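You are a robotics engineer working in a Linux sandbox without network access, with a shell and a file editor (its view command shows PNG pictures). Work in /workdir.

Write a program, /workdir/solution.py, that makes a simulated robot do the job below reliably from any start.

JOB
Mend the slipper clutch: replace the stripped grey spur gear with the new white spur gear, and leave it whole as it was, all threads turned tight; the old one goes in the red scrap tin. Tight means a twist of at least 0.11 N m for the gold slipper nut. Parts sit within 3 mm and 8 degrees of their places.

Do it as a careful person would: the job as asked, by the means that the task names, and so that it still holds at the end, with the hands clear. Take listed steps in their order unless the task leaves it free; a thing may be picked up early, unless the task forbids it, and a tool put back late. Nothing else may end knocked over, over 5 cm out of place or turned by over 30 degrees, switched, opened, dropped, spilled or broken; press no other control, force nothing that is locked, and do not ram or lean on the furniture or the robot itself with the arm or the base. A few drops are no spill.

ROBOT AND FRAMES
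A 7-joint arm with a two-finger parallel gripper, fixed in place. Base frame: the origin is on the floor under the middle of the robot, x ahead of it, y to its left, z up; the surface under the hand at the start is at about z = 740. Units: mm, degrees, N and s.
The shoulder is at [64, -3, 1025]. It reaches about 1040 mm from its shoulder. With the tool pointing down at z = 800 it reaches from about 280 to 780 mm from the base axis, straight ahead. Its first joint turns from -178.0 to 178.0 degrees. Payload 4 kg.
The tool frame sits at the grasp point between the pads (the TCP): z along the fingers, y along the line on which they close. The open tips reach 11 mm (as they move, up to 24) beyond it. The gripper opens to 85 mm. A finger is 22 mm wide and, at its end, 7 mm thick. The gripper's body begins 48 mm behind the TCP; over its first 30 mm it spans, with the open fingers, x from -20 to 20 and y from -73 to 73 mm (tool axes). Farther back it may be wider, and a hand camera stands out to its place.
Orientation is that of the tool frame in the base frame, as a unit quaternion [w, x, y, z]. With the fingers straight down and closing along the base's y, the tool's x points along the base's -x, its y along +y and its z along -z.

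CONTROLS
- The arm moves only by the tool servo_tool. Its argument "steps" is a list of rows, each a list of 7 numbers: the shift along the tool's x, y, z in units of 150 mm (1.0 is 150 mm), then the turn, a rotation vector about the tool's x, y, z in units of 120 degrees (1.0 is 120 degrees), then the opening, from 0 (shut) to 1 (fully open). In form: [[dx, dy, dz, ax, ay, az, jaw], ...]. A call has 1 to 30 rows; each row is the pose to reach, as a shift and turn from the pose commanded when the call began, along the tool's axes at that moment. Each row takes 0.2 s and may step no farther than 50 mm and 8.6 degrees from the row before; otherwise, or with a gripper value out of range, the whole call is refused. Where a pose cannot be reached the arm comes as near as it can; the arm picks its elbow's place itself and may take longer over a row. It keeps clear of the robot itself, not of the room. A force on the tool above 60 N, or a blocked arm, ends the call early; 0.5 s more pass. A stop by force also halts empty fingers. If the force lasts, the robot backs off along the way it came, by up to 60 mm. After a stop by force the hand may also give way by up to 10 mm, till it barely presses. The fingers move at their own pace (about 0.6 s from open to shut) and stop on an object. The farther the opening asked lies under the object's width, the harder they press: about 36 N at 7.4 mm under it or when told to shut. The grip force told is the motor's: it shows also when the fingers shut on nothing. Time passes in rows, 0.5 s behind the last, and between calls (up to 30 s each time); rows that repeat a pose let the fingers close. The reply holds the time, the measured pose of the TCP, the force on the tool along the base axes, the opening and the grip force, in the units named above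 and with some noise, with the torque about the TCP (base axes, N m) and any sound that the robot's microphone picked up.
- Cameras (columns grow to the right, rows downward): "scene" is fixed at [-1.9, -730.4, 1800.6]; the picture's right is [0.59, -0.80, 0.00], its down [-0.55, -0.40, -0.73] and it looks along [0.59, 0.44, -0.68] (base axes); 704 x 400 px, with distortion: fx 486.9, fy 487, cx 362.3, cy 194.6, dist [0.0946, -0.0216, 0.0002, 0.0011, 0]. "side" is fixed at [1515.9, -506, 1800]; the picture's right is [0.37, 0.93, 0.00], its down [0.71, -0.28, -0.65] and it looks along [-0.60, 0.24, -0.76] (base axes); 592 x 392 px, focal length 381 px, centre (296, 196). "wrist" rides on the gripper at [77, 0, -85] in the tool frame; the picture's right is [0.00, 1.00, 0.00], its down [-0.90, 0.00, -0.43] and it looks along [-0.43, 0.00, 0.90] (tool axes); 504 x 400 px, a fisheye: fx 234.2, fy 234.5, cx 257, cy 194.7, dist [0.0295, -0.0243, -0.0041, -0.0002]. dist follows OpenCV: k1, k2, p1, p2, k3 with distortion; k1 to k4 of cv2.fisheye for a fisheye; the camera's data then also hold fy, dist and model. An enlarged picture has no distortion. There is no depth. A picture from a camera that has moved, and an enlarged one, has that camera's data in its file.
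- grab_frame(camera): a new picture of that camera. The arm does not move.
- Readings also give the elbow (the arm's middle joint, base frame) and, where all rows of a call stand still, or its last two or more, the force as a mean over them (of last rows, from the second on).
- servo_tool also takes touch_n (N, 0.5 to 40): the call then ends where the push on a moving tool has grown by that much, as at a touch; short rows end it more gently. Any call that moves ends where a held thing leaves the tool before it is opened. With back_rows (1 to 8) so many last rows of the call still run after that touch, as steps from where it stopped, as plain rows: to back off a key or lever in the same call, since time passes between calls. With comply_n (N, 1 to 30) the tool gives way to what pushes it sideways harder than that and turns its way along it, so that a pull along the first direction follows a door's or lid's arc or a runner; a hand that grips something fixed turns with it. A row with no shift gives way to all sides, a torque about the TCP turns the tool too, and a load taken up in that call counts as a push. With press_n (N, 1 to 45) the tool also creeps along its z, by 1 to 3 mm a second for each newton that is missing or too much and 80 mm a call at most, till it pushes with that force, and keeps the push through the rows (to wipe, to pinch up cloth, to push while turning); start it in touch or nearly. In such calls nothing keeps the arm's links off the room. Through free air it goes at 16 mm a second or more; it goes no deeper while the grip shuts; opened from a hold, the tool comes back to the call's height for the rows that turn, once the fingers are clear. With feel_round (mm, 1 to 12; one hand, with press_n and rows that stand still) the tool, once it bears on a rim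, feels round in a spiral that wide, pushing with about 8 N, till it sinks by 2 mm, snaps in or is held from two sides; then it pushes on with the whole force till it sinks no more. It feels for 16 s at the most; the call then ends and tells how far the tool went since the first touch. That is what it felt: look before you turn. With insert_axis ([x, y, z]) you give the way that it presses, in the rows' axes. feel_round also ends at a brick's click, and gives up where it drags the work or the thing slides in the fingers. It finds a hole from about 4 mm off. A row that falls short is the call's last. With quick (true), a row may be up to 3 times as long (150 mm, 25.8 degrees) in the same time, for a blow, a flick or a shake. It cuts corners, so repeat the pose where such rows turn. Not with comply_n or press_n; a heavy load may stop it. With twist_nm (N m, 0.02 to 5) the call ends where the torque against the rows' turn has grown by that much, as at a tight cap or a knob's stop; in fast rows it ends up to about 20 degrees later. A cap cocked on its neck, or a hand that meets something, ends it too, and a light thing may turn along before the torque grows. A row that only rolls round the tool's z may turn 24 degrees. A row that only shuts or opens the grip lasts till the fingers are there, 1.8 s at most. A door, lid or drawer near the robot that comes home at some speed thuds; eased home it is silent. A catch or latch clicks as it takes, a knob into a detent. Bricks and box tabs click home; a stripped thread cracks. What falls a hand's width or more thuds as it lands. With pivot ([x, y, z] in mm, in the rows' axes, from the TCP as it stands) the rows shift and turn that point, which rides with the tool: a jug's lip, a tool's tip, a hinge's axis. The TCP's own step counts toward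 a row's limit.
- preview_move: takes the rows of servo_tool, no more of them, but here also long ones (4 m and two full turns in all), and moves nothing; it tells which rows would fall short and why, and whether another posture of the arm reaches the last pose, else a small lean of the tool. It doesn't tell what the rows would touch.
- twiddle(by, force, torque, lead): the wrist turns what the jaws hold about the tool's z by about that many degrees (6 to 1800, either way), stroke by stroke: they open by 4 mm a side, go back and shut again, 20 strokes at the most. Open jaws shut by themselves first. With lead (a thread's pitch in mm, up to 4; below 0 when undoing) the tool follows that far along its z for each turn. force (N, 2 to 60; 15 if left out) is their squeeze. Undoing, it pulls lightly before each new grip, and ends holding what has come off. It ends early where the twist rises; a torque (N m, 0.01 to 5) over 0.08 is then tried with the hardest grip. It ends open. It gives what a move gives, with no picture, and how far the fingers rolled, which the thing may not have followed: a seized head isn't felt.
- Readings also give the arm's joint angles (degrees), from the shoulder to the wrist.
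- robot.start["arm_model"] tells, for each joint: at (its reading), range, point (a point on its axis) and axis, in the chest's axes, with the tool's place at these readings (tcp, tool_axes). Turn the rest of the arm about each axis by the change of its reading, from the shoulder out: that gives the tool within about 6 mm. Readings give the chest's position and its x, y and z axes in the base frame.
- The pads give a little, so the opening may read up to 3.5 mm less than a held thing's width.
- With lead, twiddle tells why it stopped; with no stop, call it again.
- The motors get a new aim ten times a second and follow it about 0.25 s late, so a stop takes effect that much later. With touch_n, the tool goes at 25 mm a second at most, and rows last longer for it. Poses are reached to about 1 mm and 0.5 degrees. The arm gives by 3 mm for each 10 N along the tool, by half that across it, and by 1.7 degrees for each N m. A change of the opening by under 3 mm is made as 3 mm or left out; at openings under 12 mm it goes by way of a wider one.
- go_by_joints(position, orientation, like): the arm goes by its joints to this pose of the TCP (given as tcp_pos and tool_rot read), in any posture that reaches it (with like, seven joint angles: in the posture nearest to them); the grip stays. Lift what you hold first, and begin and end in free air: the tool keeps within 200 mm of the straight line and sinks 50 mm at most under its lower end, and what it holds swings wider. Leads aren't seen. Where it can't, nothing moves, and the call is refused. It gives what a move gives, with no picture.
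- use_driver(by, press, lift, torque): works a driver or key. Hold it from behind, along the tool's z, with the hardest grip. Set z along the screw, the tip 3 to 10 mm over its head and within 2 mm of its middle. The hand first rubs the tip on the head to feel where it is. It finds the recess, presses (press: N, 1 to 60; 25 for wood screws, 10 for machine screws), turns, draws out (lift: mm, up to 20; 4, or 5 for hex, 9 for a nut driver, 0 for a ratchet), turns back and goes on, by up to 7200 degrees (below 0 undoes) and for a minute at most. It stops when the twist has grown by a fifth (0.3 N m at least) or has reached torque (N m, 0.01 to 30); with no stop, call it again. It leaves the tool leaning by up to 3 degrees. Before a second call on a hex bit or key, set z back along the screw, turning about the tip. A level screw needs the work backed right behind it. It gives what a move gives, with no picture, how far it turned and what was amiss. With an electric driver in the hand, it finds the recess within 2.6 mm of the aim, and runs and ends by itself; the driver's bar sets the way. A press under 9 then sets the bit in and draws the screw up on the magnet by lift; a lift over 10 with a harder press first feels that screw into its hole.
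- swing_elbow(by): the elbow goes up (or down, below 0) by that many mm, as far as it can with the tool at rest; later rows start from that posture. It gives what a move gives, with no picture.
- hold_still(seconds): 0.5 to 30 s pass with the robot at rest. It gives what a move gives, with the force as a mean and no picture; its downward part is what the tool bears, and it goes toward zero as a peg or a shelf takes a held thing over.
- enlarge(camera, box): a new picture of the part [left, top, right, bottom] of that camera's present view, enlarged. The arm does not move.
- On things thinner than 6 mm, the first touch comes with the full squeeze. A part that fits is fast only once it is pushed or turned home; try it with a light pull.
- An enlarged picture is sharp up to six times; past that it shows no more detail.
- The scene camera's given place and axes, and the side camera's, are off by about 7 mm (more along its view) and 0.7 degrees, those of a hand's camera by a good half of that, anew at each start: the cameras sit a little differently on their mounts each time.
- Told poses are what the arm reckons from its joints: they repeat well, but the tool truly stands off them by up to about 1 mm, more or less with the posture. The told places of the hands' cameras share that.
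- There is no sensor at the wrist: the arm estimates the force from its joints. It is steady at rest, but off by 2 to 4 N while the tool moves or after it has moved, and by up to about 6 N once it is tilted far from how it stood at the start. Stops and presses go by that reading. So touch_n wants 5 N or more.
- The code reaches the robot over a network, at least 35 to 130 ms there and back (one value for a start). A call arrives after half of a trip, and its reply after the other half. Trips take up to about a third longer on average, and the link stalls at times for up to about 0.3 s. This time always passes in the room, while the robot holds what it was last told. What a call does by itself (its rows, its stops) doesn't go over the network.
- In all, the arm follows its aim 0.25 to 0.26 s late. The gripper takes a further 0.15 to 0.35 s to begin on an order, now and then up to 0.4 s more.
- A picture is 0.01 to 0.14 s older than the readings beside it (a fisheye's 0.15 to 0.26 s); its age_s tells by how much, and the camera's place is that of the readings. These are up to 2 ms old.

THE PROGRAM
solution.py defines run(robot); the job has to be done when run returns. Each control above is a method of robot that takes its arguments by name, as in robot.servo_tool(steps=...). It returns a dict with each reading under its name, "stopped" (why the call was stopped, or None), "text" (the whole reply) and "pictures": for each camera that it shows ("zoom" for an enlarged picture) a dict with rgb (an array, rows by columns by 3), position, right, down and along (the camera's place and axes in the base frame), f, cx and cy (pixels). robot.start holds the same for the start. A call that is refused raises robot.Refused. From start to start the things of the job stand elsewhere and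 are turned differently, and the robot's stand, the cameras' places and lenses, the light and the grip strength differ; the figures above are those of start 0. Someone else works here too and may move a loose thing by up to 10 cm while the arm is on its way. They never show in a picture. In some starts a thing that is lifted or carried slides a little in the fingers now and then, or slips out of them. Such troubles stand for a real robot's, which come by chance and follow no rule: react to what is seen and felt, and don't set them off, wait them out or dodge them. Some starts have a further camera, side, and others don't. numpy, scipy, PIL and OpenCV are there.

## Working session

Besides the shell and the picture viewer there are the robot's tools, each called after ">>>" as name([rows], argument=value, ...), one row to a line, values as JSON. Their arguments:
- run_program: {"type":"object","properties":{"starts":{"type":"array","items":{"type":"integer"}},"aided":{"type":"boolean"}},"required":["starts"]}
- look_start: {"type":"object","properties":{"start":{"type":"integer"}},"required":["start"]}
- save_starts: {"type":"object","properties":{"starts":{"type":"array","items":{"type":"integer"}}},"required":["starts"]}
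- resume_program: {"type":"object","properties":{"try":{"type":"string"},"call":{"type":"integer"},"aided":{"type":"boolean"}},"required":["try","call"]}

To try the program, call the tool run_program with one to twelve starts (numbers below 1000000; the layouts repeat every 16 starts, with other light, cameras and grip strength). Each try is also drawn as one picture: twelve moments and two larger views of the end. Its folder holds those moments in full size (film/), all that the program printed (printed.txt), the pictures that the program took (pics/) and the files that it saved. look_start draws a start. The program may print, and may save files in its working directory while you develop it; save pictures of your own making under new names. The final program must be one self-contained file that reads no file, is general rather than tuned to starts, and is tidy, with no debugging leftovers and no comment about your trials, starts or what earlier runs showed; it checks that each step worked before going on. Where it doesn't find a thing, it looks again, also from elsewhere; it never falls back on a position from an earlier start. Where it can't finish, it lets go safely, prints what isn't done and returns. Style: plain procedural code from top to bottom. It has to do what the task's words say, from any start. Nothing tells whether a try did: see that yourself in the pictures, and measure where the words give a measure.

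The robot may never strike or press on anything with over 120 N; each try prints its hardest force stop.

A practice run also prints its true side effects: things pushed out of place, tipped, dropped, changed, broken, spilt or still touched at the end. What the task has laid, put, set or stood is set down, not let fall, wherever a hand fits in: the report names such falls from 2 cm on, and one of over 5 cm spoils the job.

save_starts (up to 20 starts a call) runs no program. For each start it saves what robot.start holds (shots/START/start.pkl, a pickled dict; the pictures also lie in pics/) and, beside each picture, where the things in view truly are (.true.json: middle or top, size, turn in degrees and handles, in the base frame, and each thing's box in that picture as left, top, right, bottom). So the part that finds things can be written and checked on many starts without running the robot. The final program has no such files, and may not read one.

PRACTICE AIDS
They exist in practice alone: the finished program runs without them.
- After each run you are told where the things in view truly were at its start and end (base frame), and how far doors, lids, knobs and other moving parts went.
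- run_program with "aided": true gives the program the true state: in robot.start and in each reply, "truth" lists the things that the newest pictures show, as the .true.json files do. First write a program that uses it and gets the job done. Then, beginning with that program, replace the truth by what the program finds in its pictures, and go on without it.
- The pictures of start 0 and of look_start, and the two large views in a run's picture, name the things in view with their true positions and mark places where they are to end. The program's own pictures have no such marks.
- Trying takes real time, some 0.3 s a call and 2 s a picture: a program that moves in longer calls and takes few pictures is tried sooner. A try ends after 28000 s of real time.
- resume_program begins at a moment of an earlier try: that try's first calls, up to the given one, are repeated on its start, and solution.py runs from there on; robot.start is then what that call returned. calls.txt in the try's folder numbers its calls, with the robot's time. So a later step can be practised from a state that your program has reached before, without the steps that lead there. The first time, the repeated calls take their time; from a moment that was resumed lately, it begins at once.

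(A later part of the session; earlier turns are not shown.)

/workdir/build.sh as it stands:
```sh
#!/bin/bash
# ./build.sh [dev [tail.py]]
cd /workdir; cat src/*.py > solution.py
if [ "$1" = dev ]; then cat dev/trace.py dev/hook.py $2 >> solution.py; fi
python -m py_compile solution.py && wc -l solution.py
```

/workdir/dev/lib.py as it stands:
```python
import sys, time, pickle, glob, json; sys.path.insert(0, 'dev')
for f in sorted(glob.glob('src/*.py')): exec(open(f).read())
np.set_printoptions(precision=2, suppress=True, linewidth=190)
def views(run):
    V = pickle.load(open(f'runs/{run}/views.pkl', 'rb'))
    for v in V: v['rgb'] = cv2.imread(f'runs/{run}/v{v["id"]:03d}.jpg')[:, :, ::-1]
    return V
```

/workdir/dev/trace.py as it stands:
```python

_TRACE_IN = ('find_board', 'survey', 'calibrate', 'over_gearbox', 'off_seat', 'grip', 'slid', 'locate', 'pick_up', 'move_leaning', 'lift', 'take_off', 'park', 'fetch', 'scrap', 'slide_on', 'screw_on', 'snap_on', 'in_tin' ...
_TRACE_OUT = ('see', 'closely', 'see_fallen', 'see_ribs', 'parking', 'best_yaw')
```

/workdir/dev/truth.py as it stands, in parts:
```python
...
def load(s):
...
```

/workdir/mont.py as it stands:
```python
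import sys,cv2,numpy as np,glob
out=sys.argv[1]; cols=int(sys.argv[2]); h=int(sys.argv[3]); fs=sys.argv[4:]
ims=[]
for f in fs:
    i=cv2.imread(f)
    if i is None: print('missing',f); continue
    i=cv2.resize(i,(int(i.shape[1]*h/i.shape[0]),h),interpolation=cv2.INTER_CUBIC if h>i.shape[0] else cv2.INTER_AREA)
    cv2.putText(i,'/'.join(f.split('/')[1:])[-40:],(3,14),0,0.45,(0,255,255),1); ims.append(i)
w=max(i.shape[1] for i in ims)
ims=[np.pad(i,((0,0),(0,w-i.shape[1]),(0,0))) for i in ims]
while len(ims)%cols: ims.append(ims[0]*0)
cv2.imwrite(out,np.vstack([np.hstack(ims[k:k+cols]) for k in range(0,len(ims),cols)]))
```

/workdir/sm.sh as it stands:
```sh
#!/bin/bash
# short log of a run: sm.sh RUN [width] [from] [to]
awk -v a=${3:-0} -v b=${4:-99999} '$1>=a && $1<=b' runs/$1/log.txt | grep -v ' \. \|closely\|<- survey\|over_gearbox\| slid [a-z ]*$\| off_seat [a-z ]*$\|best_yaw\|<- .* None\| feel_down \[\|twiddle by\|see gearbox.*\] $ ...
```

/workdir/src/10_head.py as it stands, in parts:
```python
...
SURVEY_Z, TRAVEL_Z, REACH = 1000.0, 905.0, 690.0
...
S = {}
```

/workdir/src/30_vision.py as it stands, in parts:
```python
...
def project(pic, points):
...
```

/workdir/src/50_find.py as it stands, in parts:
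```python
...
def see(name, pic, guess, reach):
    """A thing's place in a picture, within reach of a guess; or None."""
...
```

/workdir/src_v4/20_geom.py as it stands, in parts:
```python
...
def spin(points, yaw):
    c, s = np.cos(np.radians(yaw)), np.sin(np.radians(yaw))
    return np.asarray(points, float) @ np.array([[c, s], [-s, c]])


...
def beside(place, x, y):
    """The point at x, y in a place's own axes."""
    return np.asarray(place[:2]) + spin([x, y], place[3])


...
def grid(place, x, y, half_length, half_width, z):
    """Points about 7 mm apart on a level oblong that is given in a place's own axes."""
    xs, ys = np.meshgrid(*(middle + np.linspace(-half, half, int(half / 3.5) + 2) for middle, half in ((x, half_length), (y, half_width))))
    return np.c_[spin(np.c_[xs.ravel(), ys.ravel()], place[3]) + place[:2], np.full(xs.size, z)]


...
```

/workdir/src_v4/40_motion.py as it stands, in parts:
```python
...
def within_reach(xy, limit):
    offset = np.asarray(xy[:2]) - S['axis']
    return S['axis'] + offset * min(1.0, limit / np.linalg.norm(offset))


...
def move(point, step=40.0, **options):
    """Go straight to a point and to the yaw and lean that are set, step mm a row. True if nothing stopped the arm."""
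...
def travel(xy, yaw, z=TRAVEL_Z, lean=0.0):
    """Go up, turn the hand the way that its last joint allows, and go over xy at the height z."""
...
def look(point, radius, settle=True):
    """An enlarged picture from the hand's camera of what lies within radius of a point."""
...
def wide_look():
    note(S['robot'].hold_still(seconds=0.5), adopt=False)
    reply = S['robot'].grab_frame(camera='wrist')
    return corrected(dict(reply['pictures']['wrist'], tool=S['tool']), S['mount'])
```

>>> run_program(starts=[172,173,174,175,176,177,178,179,180,181], aided=true)

```text
start 172: the program ran to its end; ended at 917 s after 356 calls; force stops 0; side effects: none; picture: runs/031_start172/film.png
truly, at the start (base frame, mm): new white spur gear middle [520.0, 166.0, 761.0], turned -45.0 degrees; black gear cover middle [708.0, 46.0, 843.0], turned -45.0 degrees; red scrap tin top [614.0, 227.0, 754.0], turned -45.0 degrees; gold shock body middle [431.0, 353.0, 767.0], turned -45.0 degrees; shock stand middle [361.0, 429.0, 767.0], turned -45.0 degrees; short blue spring middle [429.0, 275.0, 758.0], turned -45.0 degrees; long red spring middle [472.0, 317.0, 765.0], turned -45.0 degrees; grey parts board middle [361.0, 428.0, 753.0], turned -45.0 degrees; white spring divider middle [467.0, 238.0, 753.0], turned -45.0 degrees; gold spring cup middle [509.0, 280.0, 754.0], turned -45.0 degrees; red scrap tin middle [614.0, 227.0, 759.0], turned -45.0 degrees; shock pair leaflet middle [544.0, 611.0, 873.0], turned -45.0 degrees
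truly, at the end (base frame, mm): new white spur gear middle [704.0, 51.0, 831.0], turned -45.0 degrees; black gear cover middle [709.0, 46.0, 843.0], turned -44.0 degrees; stripped grey spur gear middle [615.0, 229.0, 757.0], turned 45.0 degrees; red scrap tin top [615.0, 227.0, 754.0], turned -45.0 degrees; red scrap tin middle [615.0, 227.0, 759.0], turned -45.0 degrees; gold spring cup middle [509.0, 280.0, 754.0], turned -45.0 degrees; white spring divider middle [467.0, 238.0, 753.0], turned -45.0 degrees; black rod end middle [531.0, 340.0, 761.0], turned -45.0 degrees; long red spring middle [472.0, 317.0, 765.0], turned -45.0 degrees; short blue spring middle [429.0, 275.0, 758.0], turned -45.0 degrees; test gearbox middle [704.0, 51.0, 804.0], turned -45.0 degrees; blue parts board middle [704.0, 50.0, 751.0], turned -45.0 degrees; gold shock body middle [431.0, 353.0, 767.0], turned -45.0 degrees; slipper clutch leaflet middle [901.0, 223.0, 873.0], turned -35.0 degrees; shock stand middle [361.0, 429.0, 767.0], turned -45.0 degrees; grey parts board middle [361.0, 428.0, 753.0], turned -45.0 degrees
Done.
sim 917.0 real 573 pics 70

start 173: the program ran to its end; ended at 46 s after 41 calls; force stops 0; side effects: none; picture: runs/031_start173/film.png
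truly, at the start (base frame, mm): new white spur gear middle [520.0, 166.0, 761.0], turned -45.0 degrees; black gear cover middle [708.0, 45.0, 843.0], turned -45.0 degrees; red scrap tin top [646.0, 204.0, 754.0], turned -57.0 degrees; test gearbox middle [704.0, 50.0, 804.0], turned -45.0 degrees; blue parts board middle [704.0, 50.0, 751.0], turned -45.0 degrees; white spring divider middle [467.0, 237.0, 753.0], turned -45.0 degrees; red scrap tin middle [646.0, 204.0, 759.0], turned -57.0 degrees; short blue spring middle [429.0, 275.0, 758.0], turned -45.0 degrees; gold spring cup middle [509.0, 280.0, 754.0], turned -45.0 degrees
truly, at the end (base frame, mm): new white spur gear middle [520.0, 166.0, 761.0], turned -45.0 degrees; black gear cover middle [708.0, 45.0, 843.0], turned -45.0 degrees; red scrap tin top [646.0, 204.0, 754.0], turned -57.0 degrees; test gearbox middle [704.0, 50.0, 804.0], turned -45.0 degrees; blue parts board middle [704.0, 50.0, 751.0], turned -45.0 degrees; red scrap tin middle [646.0, 204.0, 759.0], turned -57.0 degrees; slipper clutch leaflet middle [902.0, 310.0, 873.0], turned -44.0 degrees; gold spring cup middle [509.0, 280.0, 754.0], turned -45.0 degrees; white spring divider middle [467.0, 237.0, 753.0], turned -45.0 degrees; black rod end middle [531.0, 340.0, 761.0], turned -45.0 degrees; long red spring middle [472.0, 317.0, 765.0], turned -45.0 degrees; short blue spring middle [429.0, 275.0, 758.0], turned -45.0 degrees; gold shock body middle [431.0, 353.0, 767.0], turned -45.0 degrees
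Not done: the new gear is not found. Left to do: cover (park), nut (park), spring (park), plate (park), old gear (scrap), new gear (slide_on), plate (slide_on), spring (slide_on), nut (screw_on), cover (snap_on)
sim 45.6 real 37 pics 17

start 174: the program ran to its end; ended at 876 s after 351 calls; force stops 0; side effects: none; picture: runs/031_start174/film.png
truly, at the start (base frame, mm): new white spur gear middle [385.0, -200.0, 761.0], turned -90.0 degrees; black gear cover middle [433.0, -419.0, 843.0], turned -90.0 degrees; red scrap tin top [480.0, -271.0, 754.0], turned 135.0 degrees; test gearbox middle [433.0, -412.0, 804.0], turned -90.0 degrees; blue parts board middle [433.0, -412.0, 751.0], turned -90.0 degrees; red scrap tin middle [480.0, -271.0, 759.0], turned 135.0 degrees
truly, at the end (base frame, mm): new white spur gear middle [433.0, -412.0, 831.0], turned -89.0 degrees; black gear cover middle [433.0, -419.0, 843.0], turned -90.0 degrees; stripped grey spur gear middle [480.0, -271.0, 757.0], turned -136.0 degrees; red scrap tin top [480.0, -271.0, 754.0], turned 135.0 degrees; red scrap tin middle [480.0, -271.0, 759.0], turned 135.0 degrees; gold spring cup middle [458.0, -112.0, 754.0], turned -90.0 degrees; black rod end middle [516.0, -85.0, 761.0], turned -90.0 degrees; test gearbox middle [433.0, -412.0, 804.0], turned -90.0 degrees; white spring divider middle [398.0, -112.0, 753.0], turned -90.0 degrees; long red spring middle [458.0, -59.0, 765.0], turned -90.0 degrees; blue parts board middle [433.0, -412.0, 751.0], turned -90.0 degrees; short blue spring middle [398.0, -59.0, 758.0], turned -90.0 degrees; slipper clutch leaflet middle [744.0, -382.0, 873.0], turned -82.0 degrees; gold shock body middle [455.0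, -5.0, 767.0], turned -90.0 degrees; shock stand middle [458.0, 98.0, 767.0], turned -90.0 degrees; grey parts board middle [458.0, 98.0, 753.0], turned -90.0 degrees
Done.
sim 875.6 real 554 pics 70

start 175: the program ran to its end; ended at 910 s after 397 calls; force stops 0; side effects: none; picture: runs/031_start175/film.png
truly, at the start (base frame, mm): new white spur gear middle [335.0, -250.0, 761.0], turned -90.0 degrees; black gear cover middle [383.0, -469.0, 843.0], turned -90.0 degrees; red scrap tin top [445.0, -274.0, 754.0], turned -90.0 degrees; gold shock body middle [405.0, -55.0, 767.0], turned -90.0 degrees; long red spring middle [408.0, -109.0, 765.0], turned -90.0 degrees; shock stand middle [408.0, 48.0, 767.0], turned -90.0 degrees; black rod end middle [466.0, -135.0, 761.0], turned -90.0 degrees; shock pair leaflet middle [667.0, 48.0, 873.0], turned -90.0 degrees; grey parts board middle [408.0, 48.0, 753.0], turned -90.0 degrees; short blue spring middle [348.0, -109.0, 758.0], turned -90.0 degrees; gold spring cup middle [408.0, -162.0, 754.0], turned -90.0 degrees; white spring divider middle [348.0, -162.0, 753.0], turned -90.0 degrees; red scrap tin middle [445.0, -274.0, 759.0], turned -90.0 degrees
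truly, at the end (base frame, mm): new white spur gear middle [383.0, -462.0, 831.0], turned -91.0 degrees; black gear cover middle [383.0, -469.0, 843.0], turned -90.0 degrees; stripped grey spur gear middle [447.0, -273.0, 757.0], turned 0.0 degrees; red scrap tin top [445.0, -274.0, 754.0], turned -90.0 degrees; red scrap tin middle [445.0, -274.0, 759.0], turned -90.0 degrees; black rod end middle [466.0, -135.0, 761.0], turned -90.0 degrees; gold spring cup middle [408.0, -162.0, 754.0], turned -90.0 degrees; long red spring middle [408.0, -109.0, 765.0], turned -90.0 degrees; white spring divider middle [348.0, -162.0, 753.0], turned -90.0 degrees; test gearbox middle [383.0, -462.0, 804.0], turned -90.0 degrees; short blue spring middle [348.0, -109.0, 758.0], turned -90.0 degrees; blue parts board middle [383.0, -462.0, 751.0], turned -90.0 degrees; gold shock body middle [405.0, -55.0, 767.0], turned -90.0 degrees; slipper clutch leaflet middle [661.0, -519.0, 873.0], turned -93.0 degrees; shock stand middle [408.0, 48.0, 767.0], turned -90.0 degrees; shock pair leaflet middle [667.0, 48.0, 873.0], turned -90.0 degrees
Done.
sim 909.7 real 584 pics 79

start 176: the program ran to its end; ended at 891 s after 374 calls; force stops 0; side effects: none; picture: runs/031_start176/film.png
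truly, at the start (base frame, mm): new white spur gear middle [350.0, 385.0, 761.0], turned 0.0 degrees; black gear cover middle [569.0, 433.0, 843.0], turned 0.0 degrees; red scrap tin top [374.0, 495.0, 754.0], turned 0.0 degrees; test gearbox middle [562.0, 433.0, 804.0], turned 0.0 degrees; blue parts board middle [562.0, 433.0, 751.0], turned 0.0 degrees; white spring divider middle [262.0, 398.0, 753.0], turned 0.0 degrees
truly, at the end (base frame, mm): new white spur gear middle [562.0, 433.0, 831.0], turned 0.0 degrees; black gear cover middle [569.0, 433.0, 843.0], turned 0.0 degrees; stripped grey spur gear middle [372.0, 495.0, 757.0], turned -101.0 degrees; red scrap tin top [374.0, 495.0, 754.0], turned 0.0 degrees; red scrap tin middle [374.0, 495.0, 759.0], turned 0.0 degrees; gold spring cup middle [262.0, 458.0, 754.0], turned 0.0 degrees; white spring divider middle [262.0, 398.0, 753.0], turned 0.0 degrees; black rod end middle [235.0, 516.0, 761.0], turned 0.0 degrees; long red spring middle [209.0, 458.0, 765.0], turned 0.0 degrees; short blue spring middle [209.0, 398.0, 758.0], turned 0.0 degrees; test gearbox middle [562.0, 433.0, 804.0], turned 0.0 degrees; blue parts board middle [562.0, 433.0, 751.0], turned 0.0 degrees; gold shock body middle [155.0, 455.0, 767.0], turned 0.0 degrees; slipper clutch leaflet middle [533.0, 715.0, 873.0], turned -3.0 degrees; shock stand middle [52.0, 458.0, 767.0], turned 0.0 degrees; grey parts board middle [52.0, 458.0, 753.0], turned 0.0 degrees
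Done.
sim 890.9 real 546 pics 73

start 177: the program ran to its end; ended at 914 s after 411 calls; force stops 0; side effects: none; picture: runs/031_start177/film.png
truly, at the start (base frame, mm): new white spur gear middle [555.0, 60.0, 761.0], turned -45.0 degrees; black gear cover middle [744.0, -61.0, 843.0], turned -45.0 degrees; red scrap tin top [589.0, -66.0, 753.0], turned 49.0 degrees; gold shock body middle [467.0, 247.0, 767.0], turned -45.0 degrees; short blue spring middle [465.0, 169.0, 758.0], turned -45.0 degrees; long red spring middle [507.0, 211.0, 765.0], turned -45.0 degrees; white spring divider middle [502.0, 131.0, 753.0], turned -45.0 degrees; gold spring cup middle [545.0, 174.0, 754.0], turned -45.0 degrees; shock stand middle [396.0, 322.0, 767.0], turned -45.0 degrees; grey parts board middle [396.0, 322.0, 753.0], turned -45.0 degrees; red scrap tin middle [588.0, -66.0, 758.0], turned 49.0 degrees; shock pair leaflet middle [579.0, 505.0, 873.0], turned -45.0 degrees
truly, at the end (base frame, mm): new white spur gear middle [739.0, -56.0, 831.0], turned -45.0 degrees; black gear cover middle [743.0, -61.0, 843.0], turned -45.0 degrees; stripped grey spur gear middle [585.0, -70.0, 756.0], turned -41.0 degrees; red scrap tin top [587.0, -68.0, 753.0], turned 48.0 degrees; red scrap tin middle [587.0, -69.0, 758.0], turned 48.0 degrees; test gearbox middle [739.0, -56.0, 804.0], turned -45.0 degrees; blue parts board middle [739.0, -56.0, 751.0], turned -45.0 degrees; gold spring cup middle [545.0, 174.0, 754.0], turned -45.0 degrees; long red spring middle [507.0, 211.0, 765.0], turned -45.0 degrees; black rod end middle [566.0, 234.0, 761.0], turned -45.0 degrees; gold shock body middle [467.0, 247.0, 767.0], turned -45.0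 degrees; shock stand middle [396.0, 322.0, 767.0], turned -45.0 degrees; grey parts board middle [396.0, 322.0, 753.0], turned -45.0 degrees; slipper clutch leaflet middle [933.0, 183.0, 873.0], turned -40.0 degrees
Done.
sim 913.9 real 585 pics 85

start 178: the program ran to its end; ended at 808 s after 334 calls; force stops 0; side effects: none; picture: runs/031_start178/film.png
truly, at the start (base frame, mm): new white spur gear middle [555.0, 60.0, 761.0], turned -45.0 degrees; black gear cover middle [744.0, -61.0, 843.0], turned -45.0 degrees; red scrap tin top [648.0, 85.0, 754.0], turned 131.0 degrees
truly, at the end (base frame, mm): new white spur gear middle [739.0, -56.0, 831.0], turned -45.0 degrees; black gear cover middle [744.0, -60.0, 843.0], turned -45.0 degrees; stripped grey spur gear middle [649.0, 86.0, 757.0], turned 43.0 degrees; red scrap tin top [648.0, 85.0, 754.0], turned 131.0 degrees; red scrap tin middle [648.0, 85.0, 759.0], turned 131.0 degrees; gold spring cup middle [545.0, 174.0, 754.0], turned -45.0 degrees; white spring divider middle [502.0, 131.0, 753.0], turned -45.0 degrees; test gearbox middle [739.0, -56.0, 804.0], turned -45.0 degrees; blue parts board middle [739.0, -56.0, 751.0], turned -45.0 degrees; black rod end middle [566.0, 234.0, 761.0], turned -45.0 degrees; long red spring middle [507.0, 211.0, 765.0], turned -45.0 degrees; short blue spring middle [465.0, 169.0, 758.0], turned -45.0 degrees; gold shock body middle [467.0, 247.0, 767.0], turned -45.0 degrees; slipper clutch leaflet middle [974.0, 111.0, 873.0], turned -50.0 degrees; shock stand middle [396.0, 322.0, 767.0], turned -45.0 degrees; grey parts board middle [396.0, 322.0, 753.0], turned -45.0 degrees
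Done.
sim 807.6 real 524 pics 67

start 179: the program ran to its end; ended at 908 s after 409 calls; force stops 0; side effects: none; picture: runs/031_start179/film.png
truly, at the start (base frame, mm): new white spur gear middle [385.0, -350.0, 761.0], turned -90.0 degrees; black gear cover middle [433.0, -569.0, 843.0], turned -90.0 degrees; red scrap tin top [496.0, -428.0, 754.0], turned 170.0 degrees; white spring divider middle [398.0, -262.0, 753.0], turned -90.0 degrees
truly, at the end (base frame, mm): new white spur gear middle [433.0, -562.0, 831.0], turned -91.0 degrees; black gear cover middle [433.0, -569.0, 843.0], turned -90.0 degrees; stripped grey spur gear middle [497.0, -427.0, 757.0], turned -100.0 degrees; red scrap tin top [496.0, -428.0, 754.0], turned 170.0 degrees; red scrap tin middle [496.0, -428.0, 759.0], turned 170.0 degrees; gold spring cup middle [458.0, -262.0, 754.0], turned -90.0 degrees; black rod end middle [516.0, -235.0, 761.0], turned -90.0 degrees; white spring divider middle [398.0, -262.0, 753.0], turned -90.0 degrees; long red spring middle [458.0, -209.0, 765.0], turned -90.0 degrees; test gearbox middle [433.0, -562.0, 804.0], turned -90.0 degrees; short blue spring middle [398.0, -209.0, 758.0], turned -90.0 degrees; blue parts board middle [433.0, -562.0, 751.0], turned -90.0 degrees; gold shock body middle [455.0, -155.0, 767.0], turned -90.0 degrees; slipper clutch leaflet middle [699.0, -652.0, 873.0], turned -95.0 degrees; shock stand middle [458.0, -52.0, 767.0], turned -90.0 degrees; grey parts board middle [458.0, -52.0, 753.0], turned -90.0 degrees
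Done.
sim 908.2 real 550 pics 78

start 180: the program ran to its end; ended at 924 s after 391 calls; force stops 0; side effects: none; picture: runs/031_start180/film.png
truly, at the start (base frame, mm): new white spur gear middle [520.0, 95.0, 761.0], turned -45.0 degrees; black gear cover middle [708.0, -25.0, 843.0], turned -45.0 degrees; red scrap tin top [637.0, 105.0, 754.0], turned 112.0 degrees; white spring divider middle [467.0, 167.0, 753.0], turned -45.0 degrees; short blue spring middle [429.0, 204.0, 758.0], turned -45.0 degrees; gold spring cup middle [509.0, 209.0, 754.0], turned -45.0 degrees; long red spring middle [472.0, 247.0, 765.0], turned -45.0 degrees; gold shock body middle [431.0, 282.0, 767.0], turned -45.0 degrees; black rod end middle [531.0, 269.0, 761.0], turned -45.0 degrees; red scrap tin middle [637.0, 105.0, 759.0], turned 112.0 degrees; test gearbox middle [704.0, -21.0, 804.0], turned -45.0 degrees; shock stand middle [361.0, 358.0, 767.0], turned -45.0 degrees; grey parts board middle [361.0, 358.0, 753.0], turned -45.0 degrees; blue parts board middle [704.0, -21.0, 751.0], turned -45.0 degrees
truly, at the end (base frame, mm): new white spur gear middle [704.0, -20.0, 831.0], turned -46.0 degrees; black gear cover middle [708.0, -25.0, 843.0], turned -45.0 degrees; stripped grey spur gear middle [638.0, 107.0, 757.0], turned 22.0 degrees; red scrap tin top [637.0, 105.0, 754.0], turned 112.0 degrees; red scrap tin middle [637.0, 105.0, 759.0], turned 112.0 degrees; test gearbox middle [704.0, -21.0, 804.0], turned -45.0 degrees; gold spring cup middle [509.0, 209.0, 754.0], turned -45.0 degrees; white spring divider middle [467.0, 167.0, 753.0], turned -45.0 degrees; blue parts board middle [704.0, -21.0, 751.0], turned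 -45.0 degrees; black rod end middle [531.0, 269.0, 761.0], turned -45.0 degrees; long red spring middle [472.0, 247.0, 765.0], turned -45.0 degrees; short blue spring middle [429.0, 204.0, 758.0], turned -45.0 degrees; gold shock body middle [431.0, 282.0, 767.0], turned -45.0 degrees; slipper clutch leaflet middle [906.0, 175.0, 873.0], turned -60.0 degrees; shock stand middle [361.0, 358.0, 767.0], turned -45.0 degrees; grey parts board middle [361.0, 358.0, 753.0], turned -45.0 degrees
Done.
sim 924.3 real 574 pics 72

start 181: the program ran to its end; ended at 857 s after 365 calls; force stops 0; side effects: none; picture: runs/031_start181/film.png
truly, at the start (base frame, mm): new white spur gear middle [335.0, -250.0, 761.0], turned -90.0 degrees; black gear cover middle [383.0, -469.0, 843.0], turned -90.0 degrees; red scrap tin top [445.0, -274.0, 754.0], turned -90.0 degrees; shock pair leaflet middle [667.0, 48.0, 873.0], turned -90.0 degrees; long red spring middle [408.0, -109.0, 765.0], turned -90.0 degrees; gold shock body middle [405.0, -55.0, 767.0], turned -90.0 degrees; gold spring cup middle [408.0, -162.0, 754.0], turned -90.0 degrees; shock stand middle [408.0, 48.0, 767.0], turned -90.0 degrees; short blue spring middle [348.0, -109.0, 758.0], turned -90.0 degrees; white spring divider middle [348.0, -162.0, 753.0], turned -90.0 degrees; grey parts board middle [408.0, 48.0, 753.0], turned -90.0 degrees; red scrap tin middle [445.0, -274.0, 759.0], turned -90.0 degrees
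truly, at the end (base frame, mm): new white spur gear middle [383.0, -462.0, 831.0], turned -91.0 degrees; black gear cover middle [383.0, -469.0, 843.0], turned -90.0 degrees; stripped grey spur gear middle [446.0, -274.0, 757.0], turned 0.0 degrees; red scrap tin top [445.0, -274.0, 754.0], turned -90.0 degrees; red scrap tin middle [445.0, -274.0, 759.0], turned -90.0 degrees; black rod end middle [466.0, -135.0, 761.0], turned -90.0 degrees; gold spring cup middle [408.0, -162.0, 754.0], turned -90.0 degrees; long red spring middle [408.0, -109.0, 765.0], turned -90.0 degrees; white spring divider middle [348.0, -162.0, 753.0], turned -90.0 degrees; test gearbox middle [383.0, -462.0, 804.0], turned -90.0 degrees; short blue spring middle [348.0, -109.0, 758.0], turned -90.0 degrees; blue parts board middle [383.0, -462.0, 751.0], turned -90.0 degrees; gold shock body middle [405.0, -55.0, 767.0], turned -90.0 degrees; slipper clutch leaflet middle [632.0, -558.0, 873.0], turned -94.0 degrees; shock stand middle [408.0, 48.0, 767.0], turned -90.0 degrees; shock pair leaflet middle [667.0, 48.0, 873.0], turned -90.0 degrees
Done.
sim 857.2 real 560 pics 73
```

```bash
cd /workdir && grep -ac DROP runs/031_*/log.txt | tr '\n' ' '; ./sm.sh 031_start173 150; R=runs/031_start173; python mont.py m.png 5 300 $R/v00[0-9].jpg
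```

```text
runs/031_start172/log.txt:4 runs/031_start173/log.txt:0 runs/031_start174/log.txt:4 runs/031_start175/log.txt:4 runs/031_start176/log.txt:2 runs/031_start177/log.txt:6 runs/031_start178/log.txt:2 runs/031_start179/log.txt:6 runs/031_start180/log.txt:2 runs/031_start181/log.txt:4  0.0 find_board 
 13.6 PIC 0 tcp [621.8 131.7 999.9] yaw -45.0 {'new': (520, 166, 761, -45, 0), 'cover': (708, 45, 843, -45, 0), 'box': (704, 50, 804, -45, 0), 'tin': 
 13.6 survey gearbox None
 15.8 see gearbox p2 15 -> [700.42 49.08 818. -45.5 ] 
 15.8 calibrate 
 15.8 survey new gear None
 20.0 see new gear p4 15 -> None 
 22.8 see new gear p6 15 -> None 
 25.9 see new gear p8 15 -> None 
 25.9 see new gear p9 15 -> None 
 29.6 see new gear p11 15 -> None 
 42.3 see gearbox p15 25 -> [702.84 48.25 818. -44.87] 
 42.3 see new gear p16 45 -> None 
 42.3 leave 
```

View /workdir/m.png

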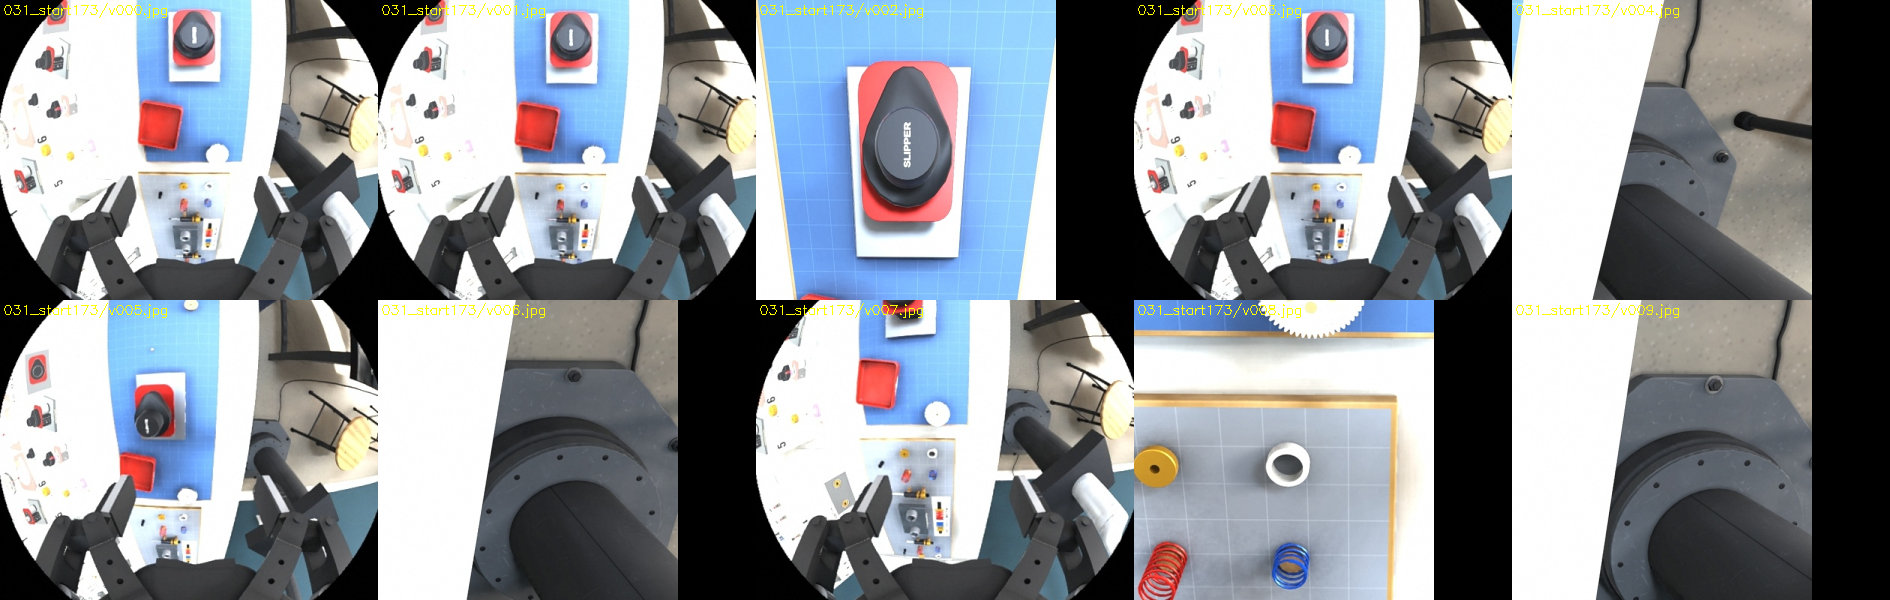

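>>> save_starts(starts=[300,301,302,303,304,305,306,307,308,309,310,311,312,313,314,315,316,317,318,319])

```text
shots/300: start.pkl, pics/000_scene.true.json, pics/000_wrist.true.json, pics/000_side.true.json
shots/301: start.pkl, pics/000_scene.true.json, pics/000_wrist.true.json, pics/000_side.true.json
shots/302: start.pkl, pics/000_scene.true.json, pics/000_wrist.true.json, pics/000_side.true.json
shots/303: start.pkl, pics/000_scene.true.json, pics/000_wrist.true.json, pics/000_side.true.json
shots/304: start.pkl, pics/000_scene.true.json, pics/000_wrist.true.json, pics/000_side.true.json
shots/305: start.pkl, pics/000_scene.true.json, pics/000_wrist.true.json, pics/000_side.true.json
shots/306: start.pkl, pics/000_scene.true.json, pics/000_wrist.true.json, pics/000_side.true.json
shots/307: start.pkl, pics/000_scene.true.json, pics/000_wrist.true.json, pics/000_side.true.json
shots/308: start.pkl, pics/000_scene.true.json, pics/000_wrist.true.json, pics/000_side.true.json
shots/309: start.pkl, pics/000_scene.true.json, pics/000_wrist.true.json, pics/000_side.true.json
shots/310: start.pkl, pics/000_scene.true.json, pics/000_wrist.true.json, pics/000_side.true.json
shots/311: start.pkl, pics/000_scene.true.json, pics/000_wrist.true.json, pics/000_side.true.json
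shots/312: start.pkl, pics/000_scene.true.json, pics/000_wrist.true.json, pics/000_side.true.json
shots/313: start.pkl, pics/000_scene.true.json, pics/000_wrist.true.json, pics/000_side.true.json
shots/314: start.pkl, pics/000_scene.true.json, pics/000_wrist.true.json, pics/000_side.true.json
shots/315: start.pkl, pics/000_scene.true.json, pics/000_wrist.true.json, pics/000_side.true.json
shots/316: start.pkl, pics/000_scene.true.json, pics/000_wrist.true.json, pics/000_side.true.json
shots/317: start.pkl, pics/000_scene.true.json, pics/000_wrist.true.json, pics/000_side.true.json
shots/318: start.pkl, pics/000_scene.true.json, pics/000_wrist.true.json, pics/000_side.true.json
shots/319: start.pkl, pics/000_scene.true.json, pics/000_wrist.true.json, pics/000_side.true.json
```

>>> save_starts(starts=[320,321,322,323,324,325,326,327,328,329,330,331,332,333,334,335,336,337,338,339])

```text
shots/320: start.pkl, pics/000_scene.true.json, pics/000_wrist.true.json, pics/000_side.true.json
shots/321: start.pkl, pics/000_scene.true.json, pics/000_wrist.true.json, pics/000_side.true.json
shots/322: start.pkl, pics/000_scene.true.json, pics/000_wrist.true.json, pics/000_side.true.json
shots/323: start.pkl, pics/000_scene.true.json, pics/000_wrist.true.json, pics/000_side.true.json
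shots/324: start.pkl, pics/000_scene.true.json, pics/000_wrist.true.json, pics/000_side.true.json
shots/325: start.pkl, pics/000_scene.true.json, pics/000_wrist.true.json, pics/000_side.true.json
shots/326: start.pkl, pics/000_scene.true.json, pics/000_wrist.true.json, pics/000_side.true.json
shots/327: start.pkl, pics/000_scene.true.json, pics/000_wrist.true.json, pics/000_side.true.json
shots/328: start.pkl, pics/000_scene.true.json, pics/000_wrist.true.json, pics/000_side.true.json
shots/329: start.pkl, pics/000_scene.true.json, pics/000_wrist.true.json, pics/000_side.true.json
shots/330: start.pkl, pics/000_scene.true.json, pics/000_wrist.true.json, pics/000_side.true.json
shots/331: start.pkl, pics/000_scene.true.json, pics/000_wrist.true.json, pics/000_side.true.json
shots/332: start.pkl, pics/000_scene.true.json, pics/000_wrist.true.json, pics/000_side.true.json
shots/333: start.pkl, pics/000_scene.true.json, pics/000_wrist.true.json, pics/000_side.true.json
shots/334: start.pkl, pics/000_scene.true.json, pics/000_wrist.true.json, pics/000_side.true.json
shots/335: start.pkl, pics/000_scene.true.json, pics/000_wrist.true.json, pics/000_side.true.json
shots/336: start.pkl, pics/000_scene.true.json, pics/000_wrist.true.json, pics/000_side.true.json
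shots/337: start.pkl, pics/000_scene.true.json, pics/000_wrist.true.json, pics/000_side.true.json
shots/338: start.pkl, pics/000_scene.true.json, pics/000_wrist.true.json, pics/000_side.true.json
shots/339: start.pkl, pics/000_scene.true.json, pics/000_wrist.true.json, pics/000_side.true.json
```

```bash
cd /workdir && cat > dev/t_light.py <<'EOF'
exec(open('dev/lib.py').read())
import os
rows=[]
for d in sorted(glob.glob('runs/0[12]*_*')+glob.glob('runs/03*_*')):
    f=d+'/v000.jpg'
    if not os.path.exists(d+'/views.pkl'): continue
    V=pickle.load(open(d+'/views.pkl','rb')); v=V[0]
    if v.get('model')!='fisheye' or 'box' not in v['truth']: continue
    v['rgb']=cv2.imread(f)[:,:,::-1]; b=v['truth']['box']; B=np.array([b[0],b[1],750,b[3]])
    def col(*a):
        uv=project(v,grid(B,*a)).astype(int); uv=uv[(uv[:,0]>=0)&(uv[:,0]<504)&(uv[:,1]>=0)&(uv[:,1]<400)]
        return np.median(v['rgb'][uv[:,1],uv[:,0]],0).astype(int)
    s=cv2.imread(d+'/pics/000_wrist.png')
    rows.append((int(d.split('start')[1]),col(-100,0,30,80,750),col(-100,-135,60,10,740), s[340:380,230:280].reshape(-1,3).mean(0)[::-1].round() if s is not None else None))
seen=set(); out=[]
for r in sorted(rows,key=lambda r:r[1].sum()):
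    if r[0] in seen: continue
    seen.add(r[0]); out.append(r)
print(len(out))
for r in out[:8]+out[len(out)//2:len(out)//2+1]+out[-10:]: print(*r)
EOF
python dev/t_light.py
```

```text
77
101 [37 57 87] [136 135 133] [78. 77. 79.]
120 [54 64 94] [182 177 171] [19. 18. 18.]
181 [48 68 97] [168 162 149] [97. 91. 84.]
179 [57 67 93] [183 183 173] [120. 121. 117.]
146 [ 53  70 100] [202 198 187] [23. 23. 25.]
113 [ 49  72 106] [157  51  45] [222. 217. 218.]
119 [59 70 98] [187 179 166] [19. 17. 14.]
144 [ 46  71 111] [164 167 173] [6. 6. 7.]
3 [ 68  83 115] [211 201 191] [54. 47. 45.]
130 [ 76 100 141] [234 233 226] [16. 15. 14.]
168 [ 80  99 141] [243 239 236] [81. 77. 76.]
161 [ 78 104 141] [188  59  47] [82. 83. 85.]
150 [ 76 105 146] [239 233 223] [86. 81. 78.]
117 [ 77 107 145] [249 236 220] [110.  99.  89.]
131 [ 87 101 142] [249 244 238] [108. 105. 102.]
108 [ 81 110 145] [244 235 218] [113. 108. 100.]
162 [ 85 114 167] [249 248 252] [21. 22. 23.]
170 [ 93 125 171] [255 255 254] [29. 32. 37.]
173 [141 187 252] [255 255 255] [73. 78. 87.][ WARN:0@1.487] global loadsave.cpp:275 findDecoder imread_('runs/030_start207/pics/000_wrist.png'): can't open/read file: check file path/integrity
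```

```bash
cd /workdir && ls -d runs/*start170 runs/*start162 runs/*start101; python mont.py m.png 4 260 $(for s in 031_start173 027_start170 026_start162; do echo runs/$s/pics/000_wrist.png runs/$s/pics/000_scene.png runs/$s/v000.jpg runs/$s/film/01*.png; done)
```

```text
runs/020_start101
runs/021_start101
runs/026_start162
runs/027_start170
```

View /workdir/m.png

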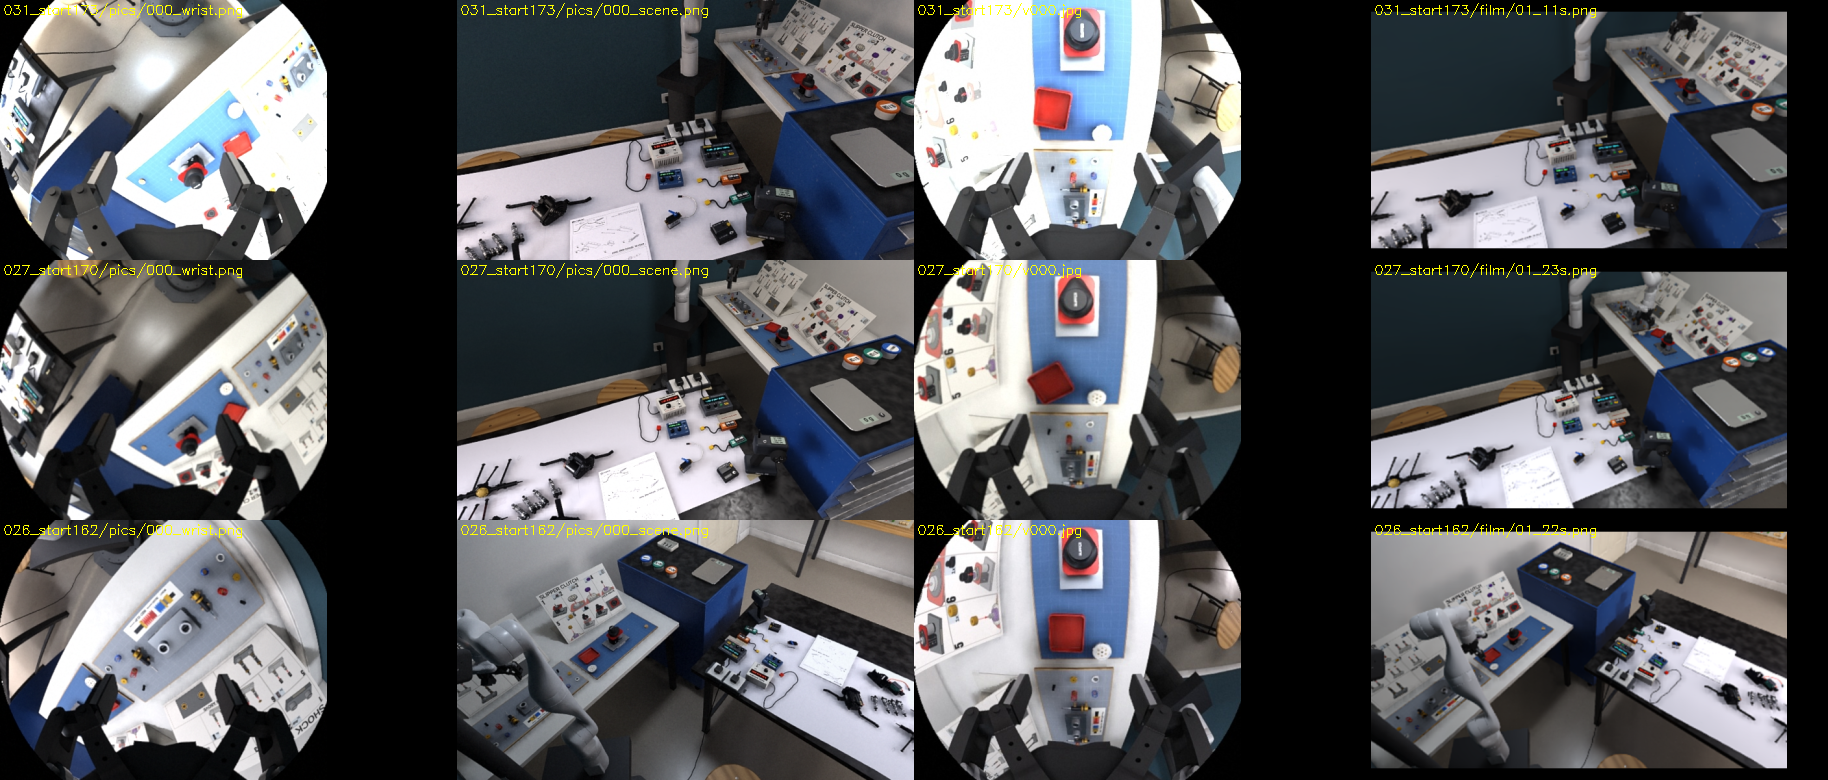

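```bash
cd /workdir && cat > dev/t_light2.py <<'EOF'
import glob,cv2,numpy as np,re
rows={}
for f in glob.glob('shots/*/pics/000_wrist.png')+glob.glob('runs/*/pics/000_wrist.png'):
    n=int(re.search(r'(\d+)/pics',f)[1]); im=cv2.imread(f)
    yy,xx=np.mgrid[:400,:504]; m=np.hypot(xx-257,yy-195)<240
    rows[n]=(round((im.min(2)[m]>=250).mean(),3), int(np.percentile(im[...,1][m],85)), int(im[372:395,225:285].mean()), f)
print(len(rows))
o=sorted(rows.items(),key=lambda kv:(kv[1][1],kv[1][0]))
print([(n,v[:3]) for n,v in o[:8]]); print([(n,v[:3]) for n,v in o[-14:]])
EOF
python dev/t_light2.py | sed 's/np.float64//g'
```

```text
161
[(305, ((0.009), 120, 9)), (144, ((0.0), 126, 5)), (160, ((0.0), 127, 6)), (101, ((0.0), 128, 49)), (5, ((0.0), 142, 28)), (176, ((0.0), 146, 6)), (110, ((0.0), 147, 49)), (119, ((0.0), 151, 11))]
[(310, ((0.044), 232, 43)), (113, ((0.103), 232, 80)), (314, ((0.0), 233, 13)), (121, ((0.029), 234, 52)), (150, ((0.084), 234, 59)), (328, ((0.067), 237, 17)), (132, ((0.069), 237, 12)), (157, ((0.052), 238, 20)), (325, ((0.051), 239, 47)), (211, ((0.086), 240, 44)), (152, ((0.073), 243, 26)), (122, ((0.093), 251, 10)), (10, ((0.099), 253, 42)), (173, ((0.293), 255, 55))]
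```

```bash
cd /workdir && cat > dev/bright.py <<'EOF'


def calibrate():
    gear = np.array([520, 166, 758, -45.])
    travel(within_reach(beside(S['board'], -110, 0), 610), S['board'][3], SURVEY_Z); wide_look(); look(gear, 52)
    low = gear[2] + 60
    for i, (x, y, z, turn) in enumerate(((0, 0, TRAVEL_Z + 10, 0), (-40, 45, low + 50, 0), (0, 0, low, -70), (0, 0, low, 0), (0, 0, low, 110), (-77, 0, TRAVEL_Z, 0))):
        S['yaw'] = S['board'][3] + turn
        point = [*(gear[:2] + spin([x, y], S['board'][3])), z]
        move(point) if 0 < i < 5 else travel(point, S['yaw'], z)
        see('new gear', look(gear, 42), gear, 25)
    raise RuntimeError('end')
EOF
./build.sh dev dev/bright.py
```

```text
1233 solution.py
```

>>> run_program(starts=[173], aided=true)

```text
start 173: the program ran to its end; ended at 45 s after 35 calls; force stops 0; side effects: none; picture: runs/034_start173/film.png
truly, at the start (base frame, mm): new white spur gear middle [520.0, 166.0, 761.0], turned -45.0 degrees; black gear cover middle [708.0, 45.0, 843.0], turned -45.0 degrees; red scrap tin top [646.0, 204.0, 754.0], turned -57.0 degrees; test gearbox middle [704.0, 50.0, 804.0], turned -45.0 degrees; blue parts board middle [704.0, 50.0, 751.0], turned -45.0 degrees; white spring divider middle [467.0, 237.0, 753.0], turned -45.0 degrees; red scrap tin middle [646.0, 204.0, 759.0], turned -57.0 degrees; short blue spring middle [429.0, 275.0, 758.0], turned -45.0 degrees; gold spring cup middle [509.0, 280.0, 754.0], turned -45.0 degrees
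truly, at the end (base frame, mm): new white spur gear middle [520.0, 166.0, 761.0], turned -45.0 degrees; black gear cover middle [708.0, 45.0, 843.0], turned -45.0 degrees; red scrap tin top [646.0, 204.0, 754.0], turned -57.0 degrees; white spring divider middle [467.0, 237.0, 753.0], turned -45.0 degrees; short blue spring middle [429.0, 275.0, 758.0], turned -45.0 degrees; gold spring cup middle [509.0, 280.0, 754.0], turned -45.0 degrees; long red spring middle [472.0, 317.0, 765.0], turned -45.0 degrees; gold shock body middle [431.0, 353.0, 767.0], turned -45.0 degrees; black rod end middle [531.0, 340.0, 761.0], turned -45.0 degrees; red scrap tin middle [646.0, 204.0, 759.0], turned -57.0 degrees; shock stand middle [361.0, 428.0, 767.0], turned -45.0 degrees; grey parts board middle [361.0, 428.0, 753.0], turned -45.0 degrees; test gearbox middle [704.0, 50.0, 804.0], turned -45.0 degrees; blue parts board middle [704.0, 50.0, 751.0], turned -45.0 degrees; shock pair leaflet middle [544.0, 611.0, 873.0], turned -45.0 degrees
Not done: end. Left to do: cover (park), nut (park), spring (park), plate (park), old gear (scrap), new gear (slide_on), plate (slide_on), spring (slide_on), nut (screw_on), cover (snap_on)
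sim 45.1 real 16 pics 11
```

```bash
cd /workdir && ./sm.sh 032_start173 100; R=runs/032_start173; python mont.py m.png 4 360 $R/v00[3-9].jpg $R/v010.jpg
```

```text
missing runs/032_start173/v00[3-9].jpg
missing runs/032_start173/v010.jpgawk: fatal: cannot open file `runs/032_start173/log.txt' for reading: No such file or directory
[ WARN:0@0.013] global loadsave.cpp:275 findDecoder imread_('runs/032_start173/v00[3-9].jpg'): can't open/read file: check file path/integrity
[ WARN:0@0.013] global loadsave.cpp:275 findDecoder imread_('runs/032_start173/v010.jpg'): can't open/read file: check file path/integrity
Traceback (most recent call last):
  File "/workdir/mont.py", line 9, in <module>
    w=max(i.shape[1] for i in ims)
ValueError: max() iterable argument is empty
```

View /workdir/m.png

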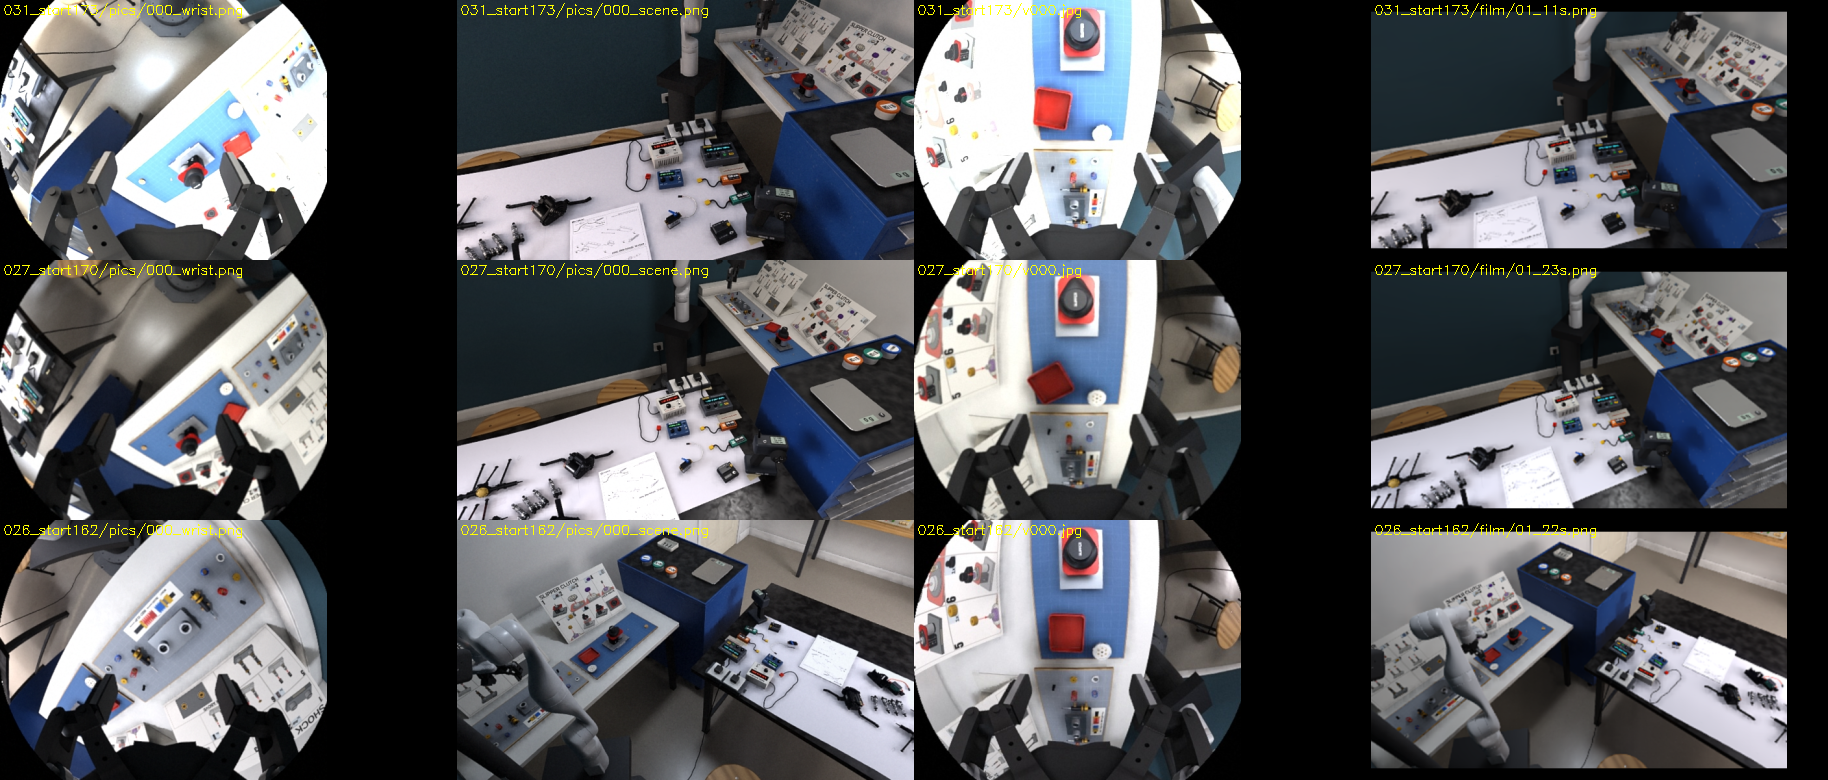

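```bash
cd /workdir && ./sm.sh 034_start173 100; R=runs/034_start173; python mont.py m.png 4 330 $R/v00[3-9].jpg $R/v010.jpg
```

```text
 0.0 find_board 
 13.6 PIC 0 tcp [ 622. 130.7 1000.2] yaw -45.2 {'new': (520, 166, 761, -45, 0), 'cover': (708, 45, 8
 13.6 survey gearbox None
 15.7 see gearbox p2 15 -> [700.64 49.2 818. -45.49] 
 24.1 see new gear p5 25 -> None 
 26.3 see new gear p6 25 -> None 
 29.9 see new gear p7 25 -> None 
 33.5 see new gear p8 25 -> [517.39 165.39 758. -45.07] 
 38.2 see new gear p9 25 -> None 
 43.8 see new gear p10 25 -> None 
 43.8 leave 
```

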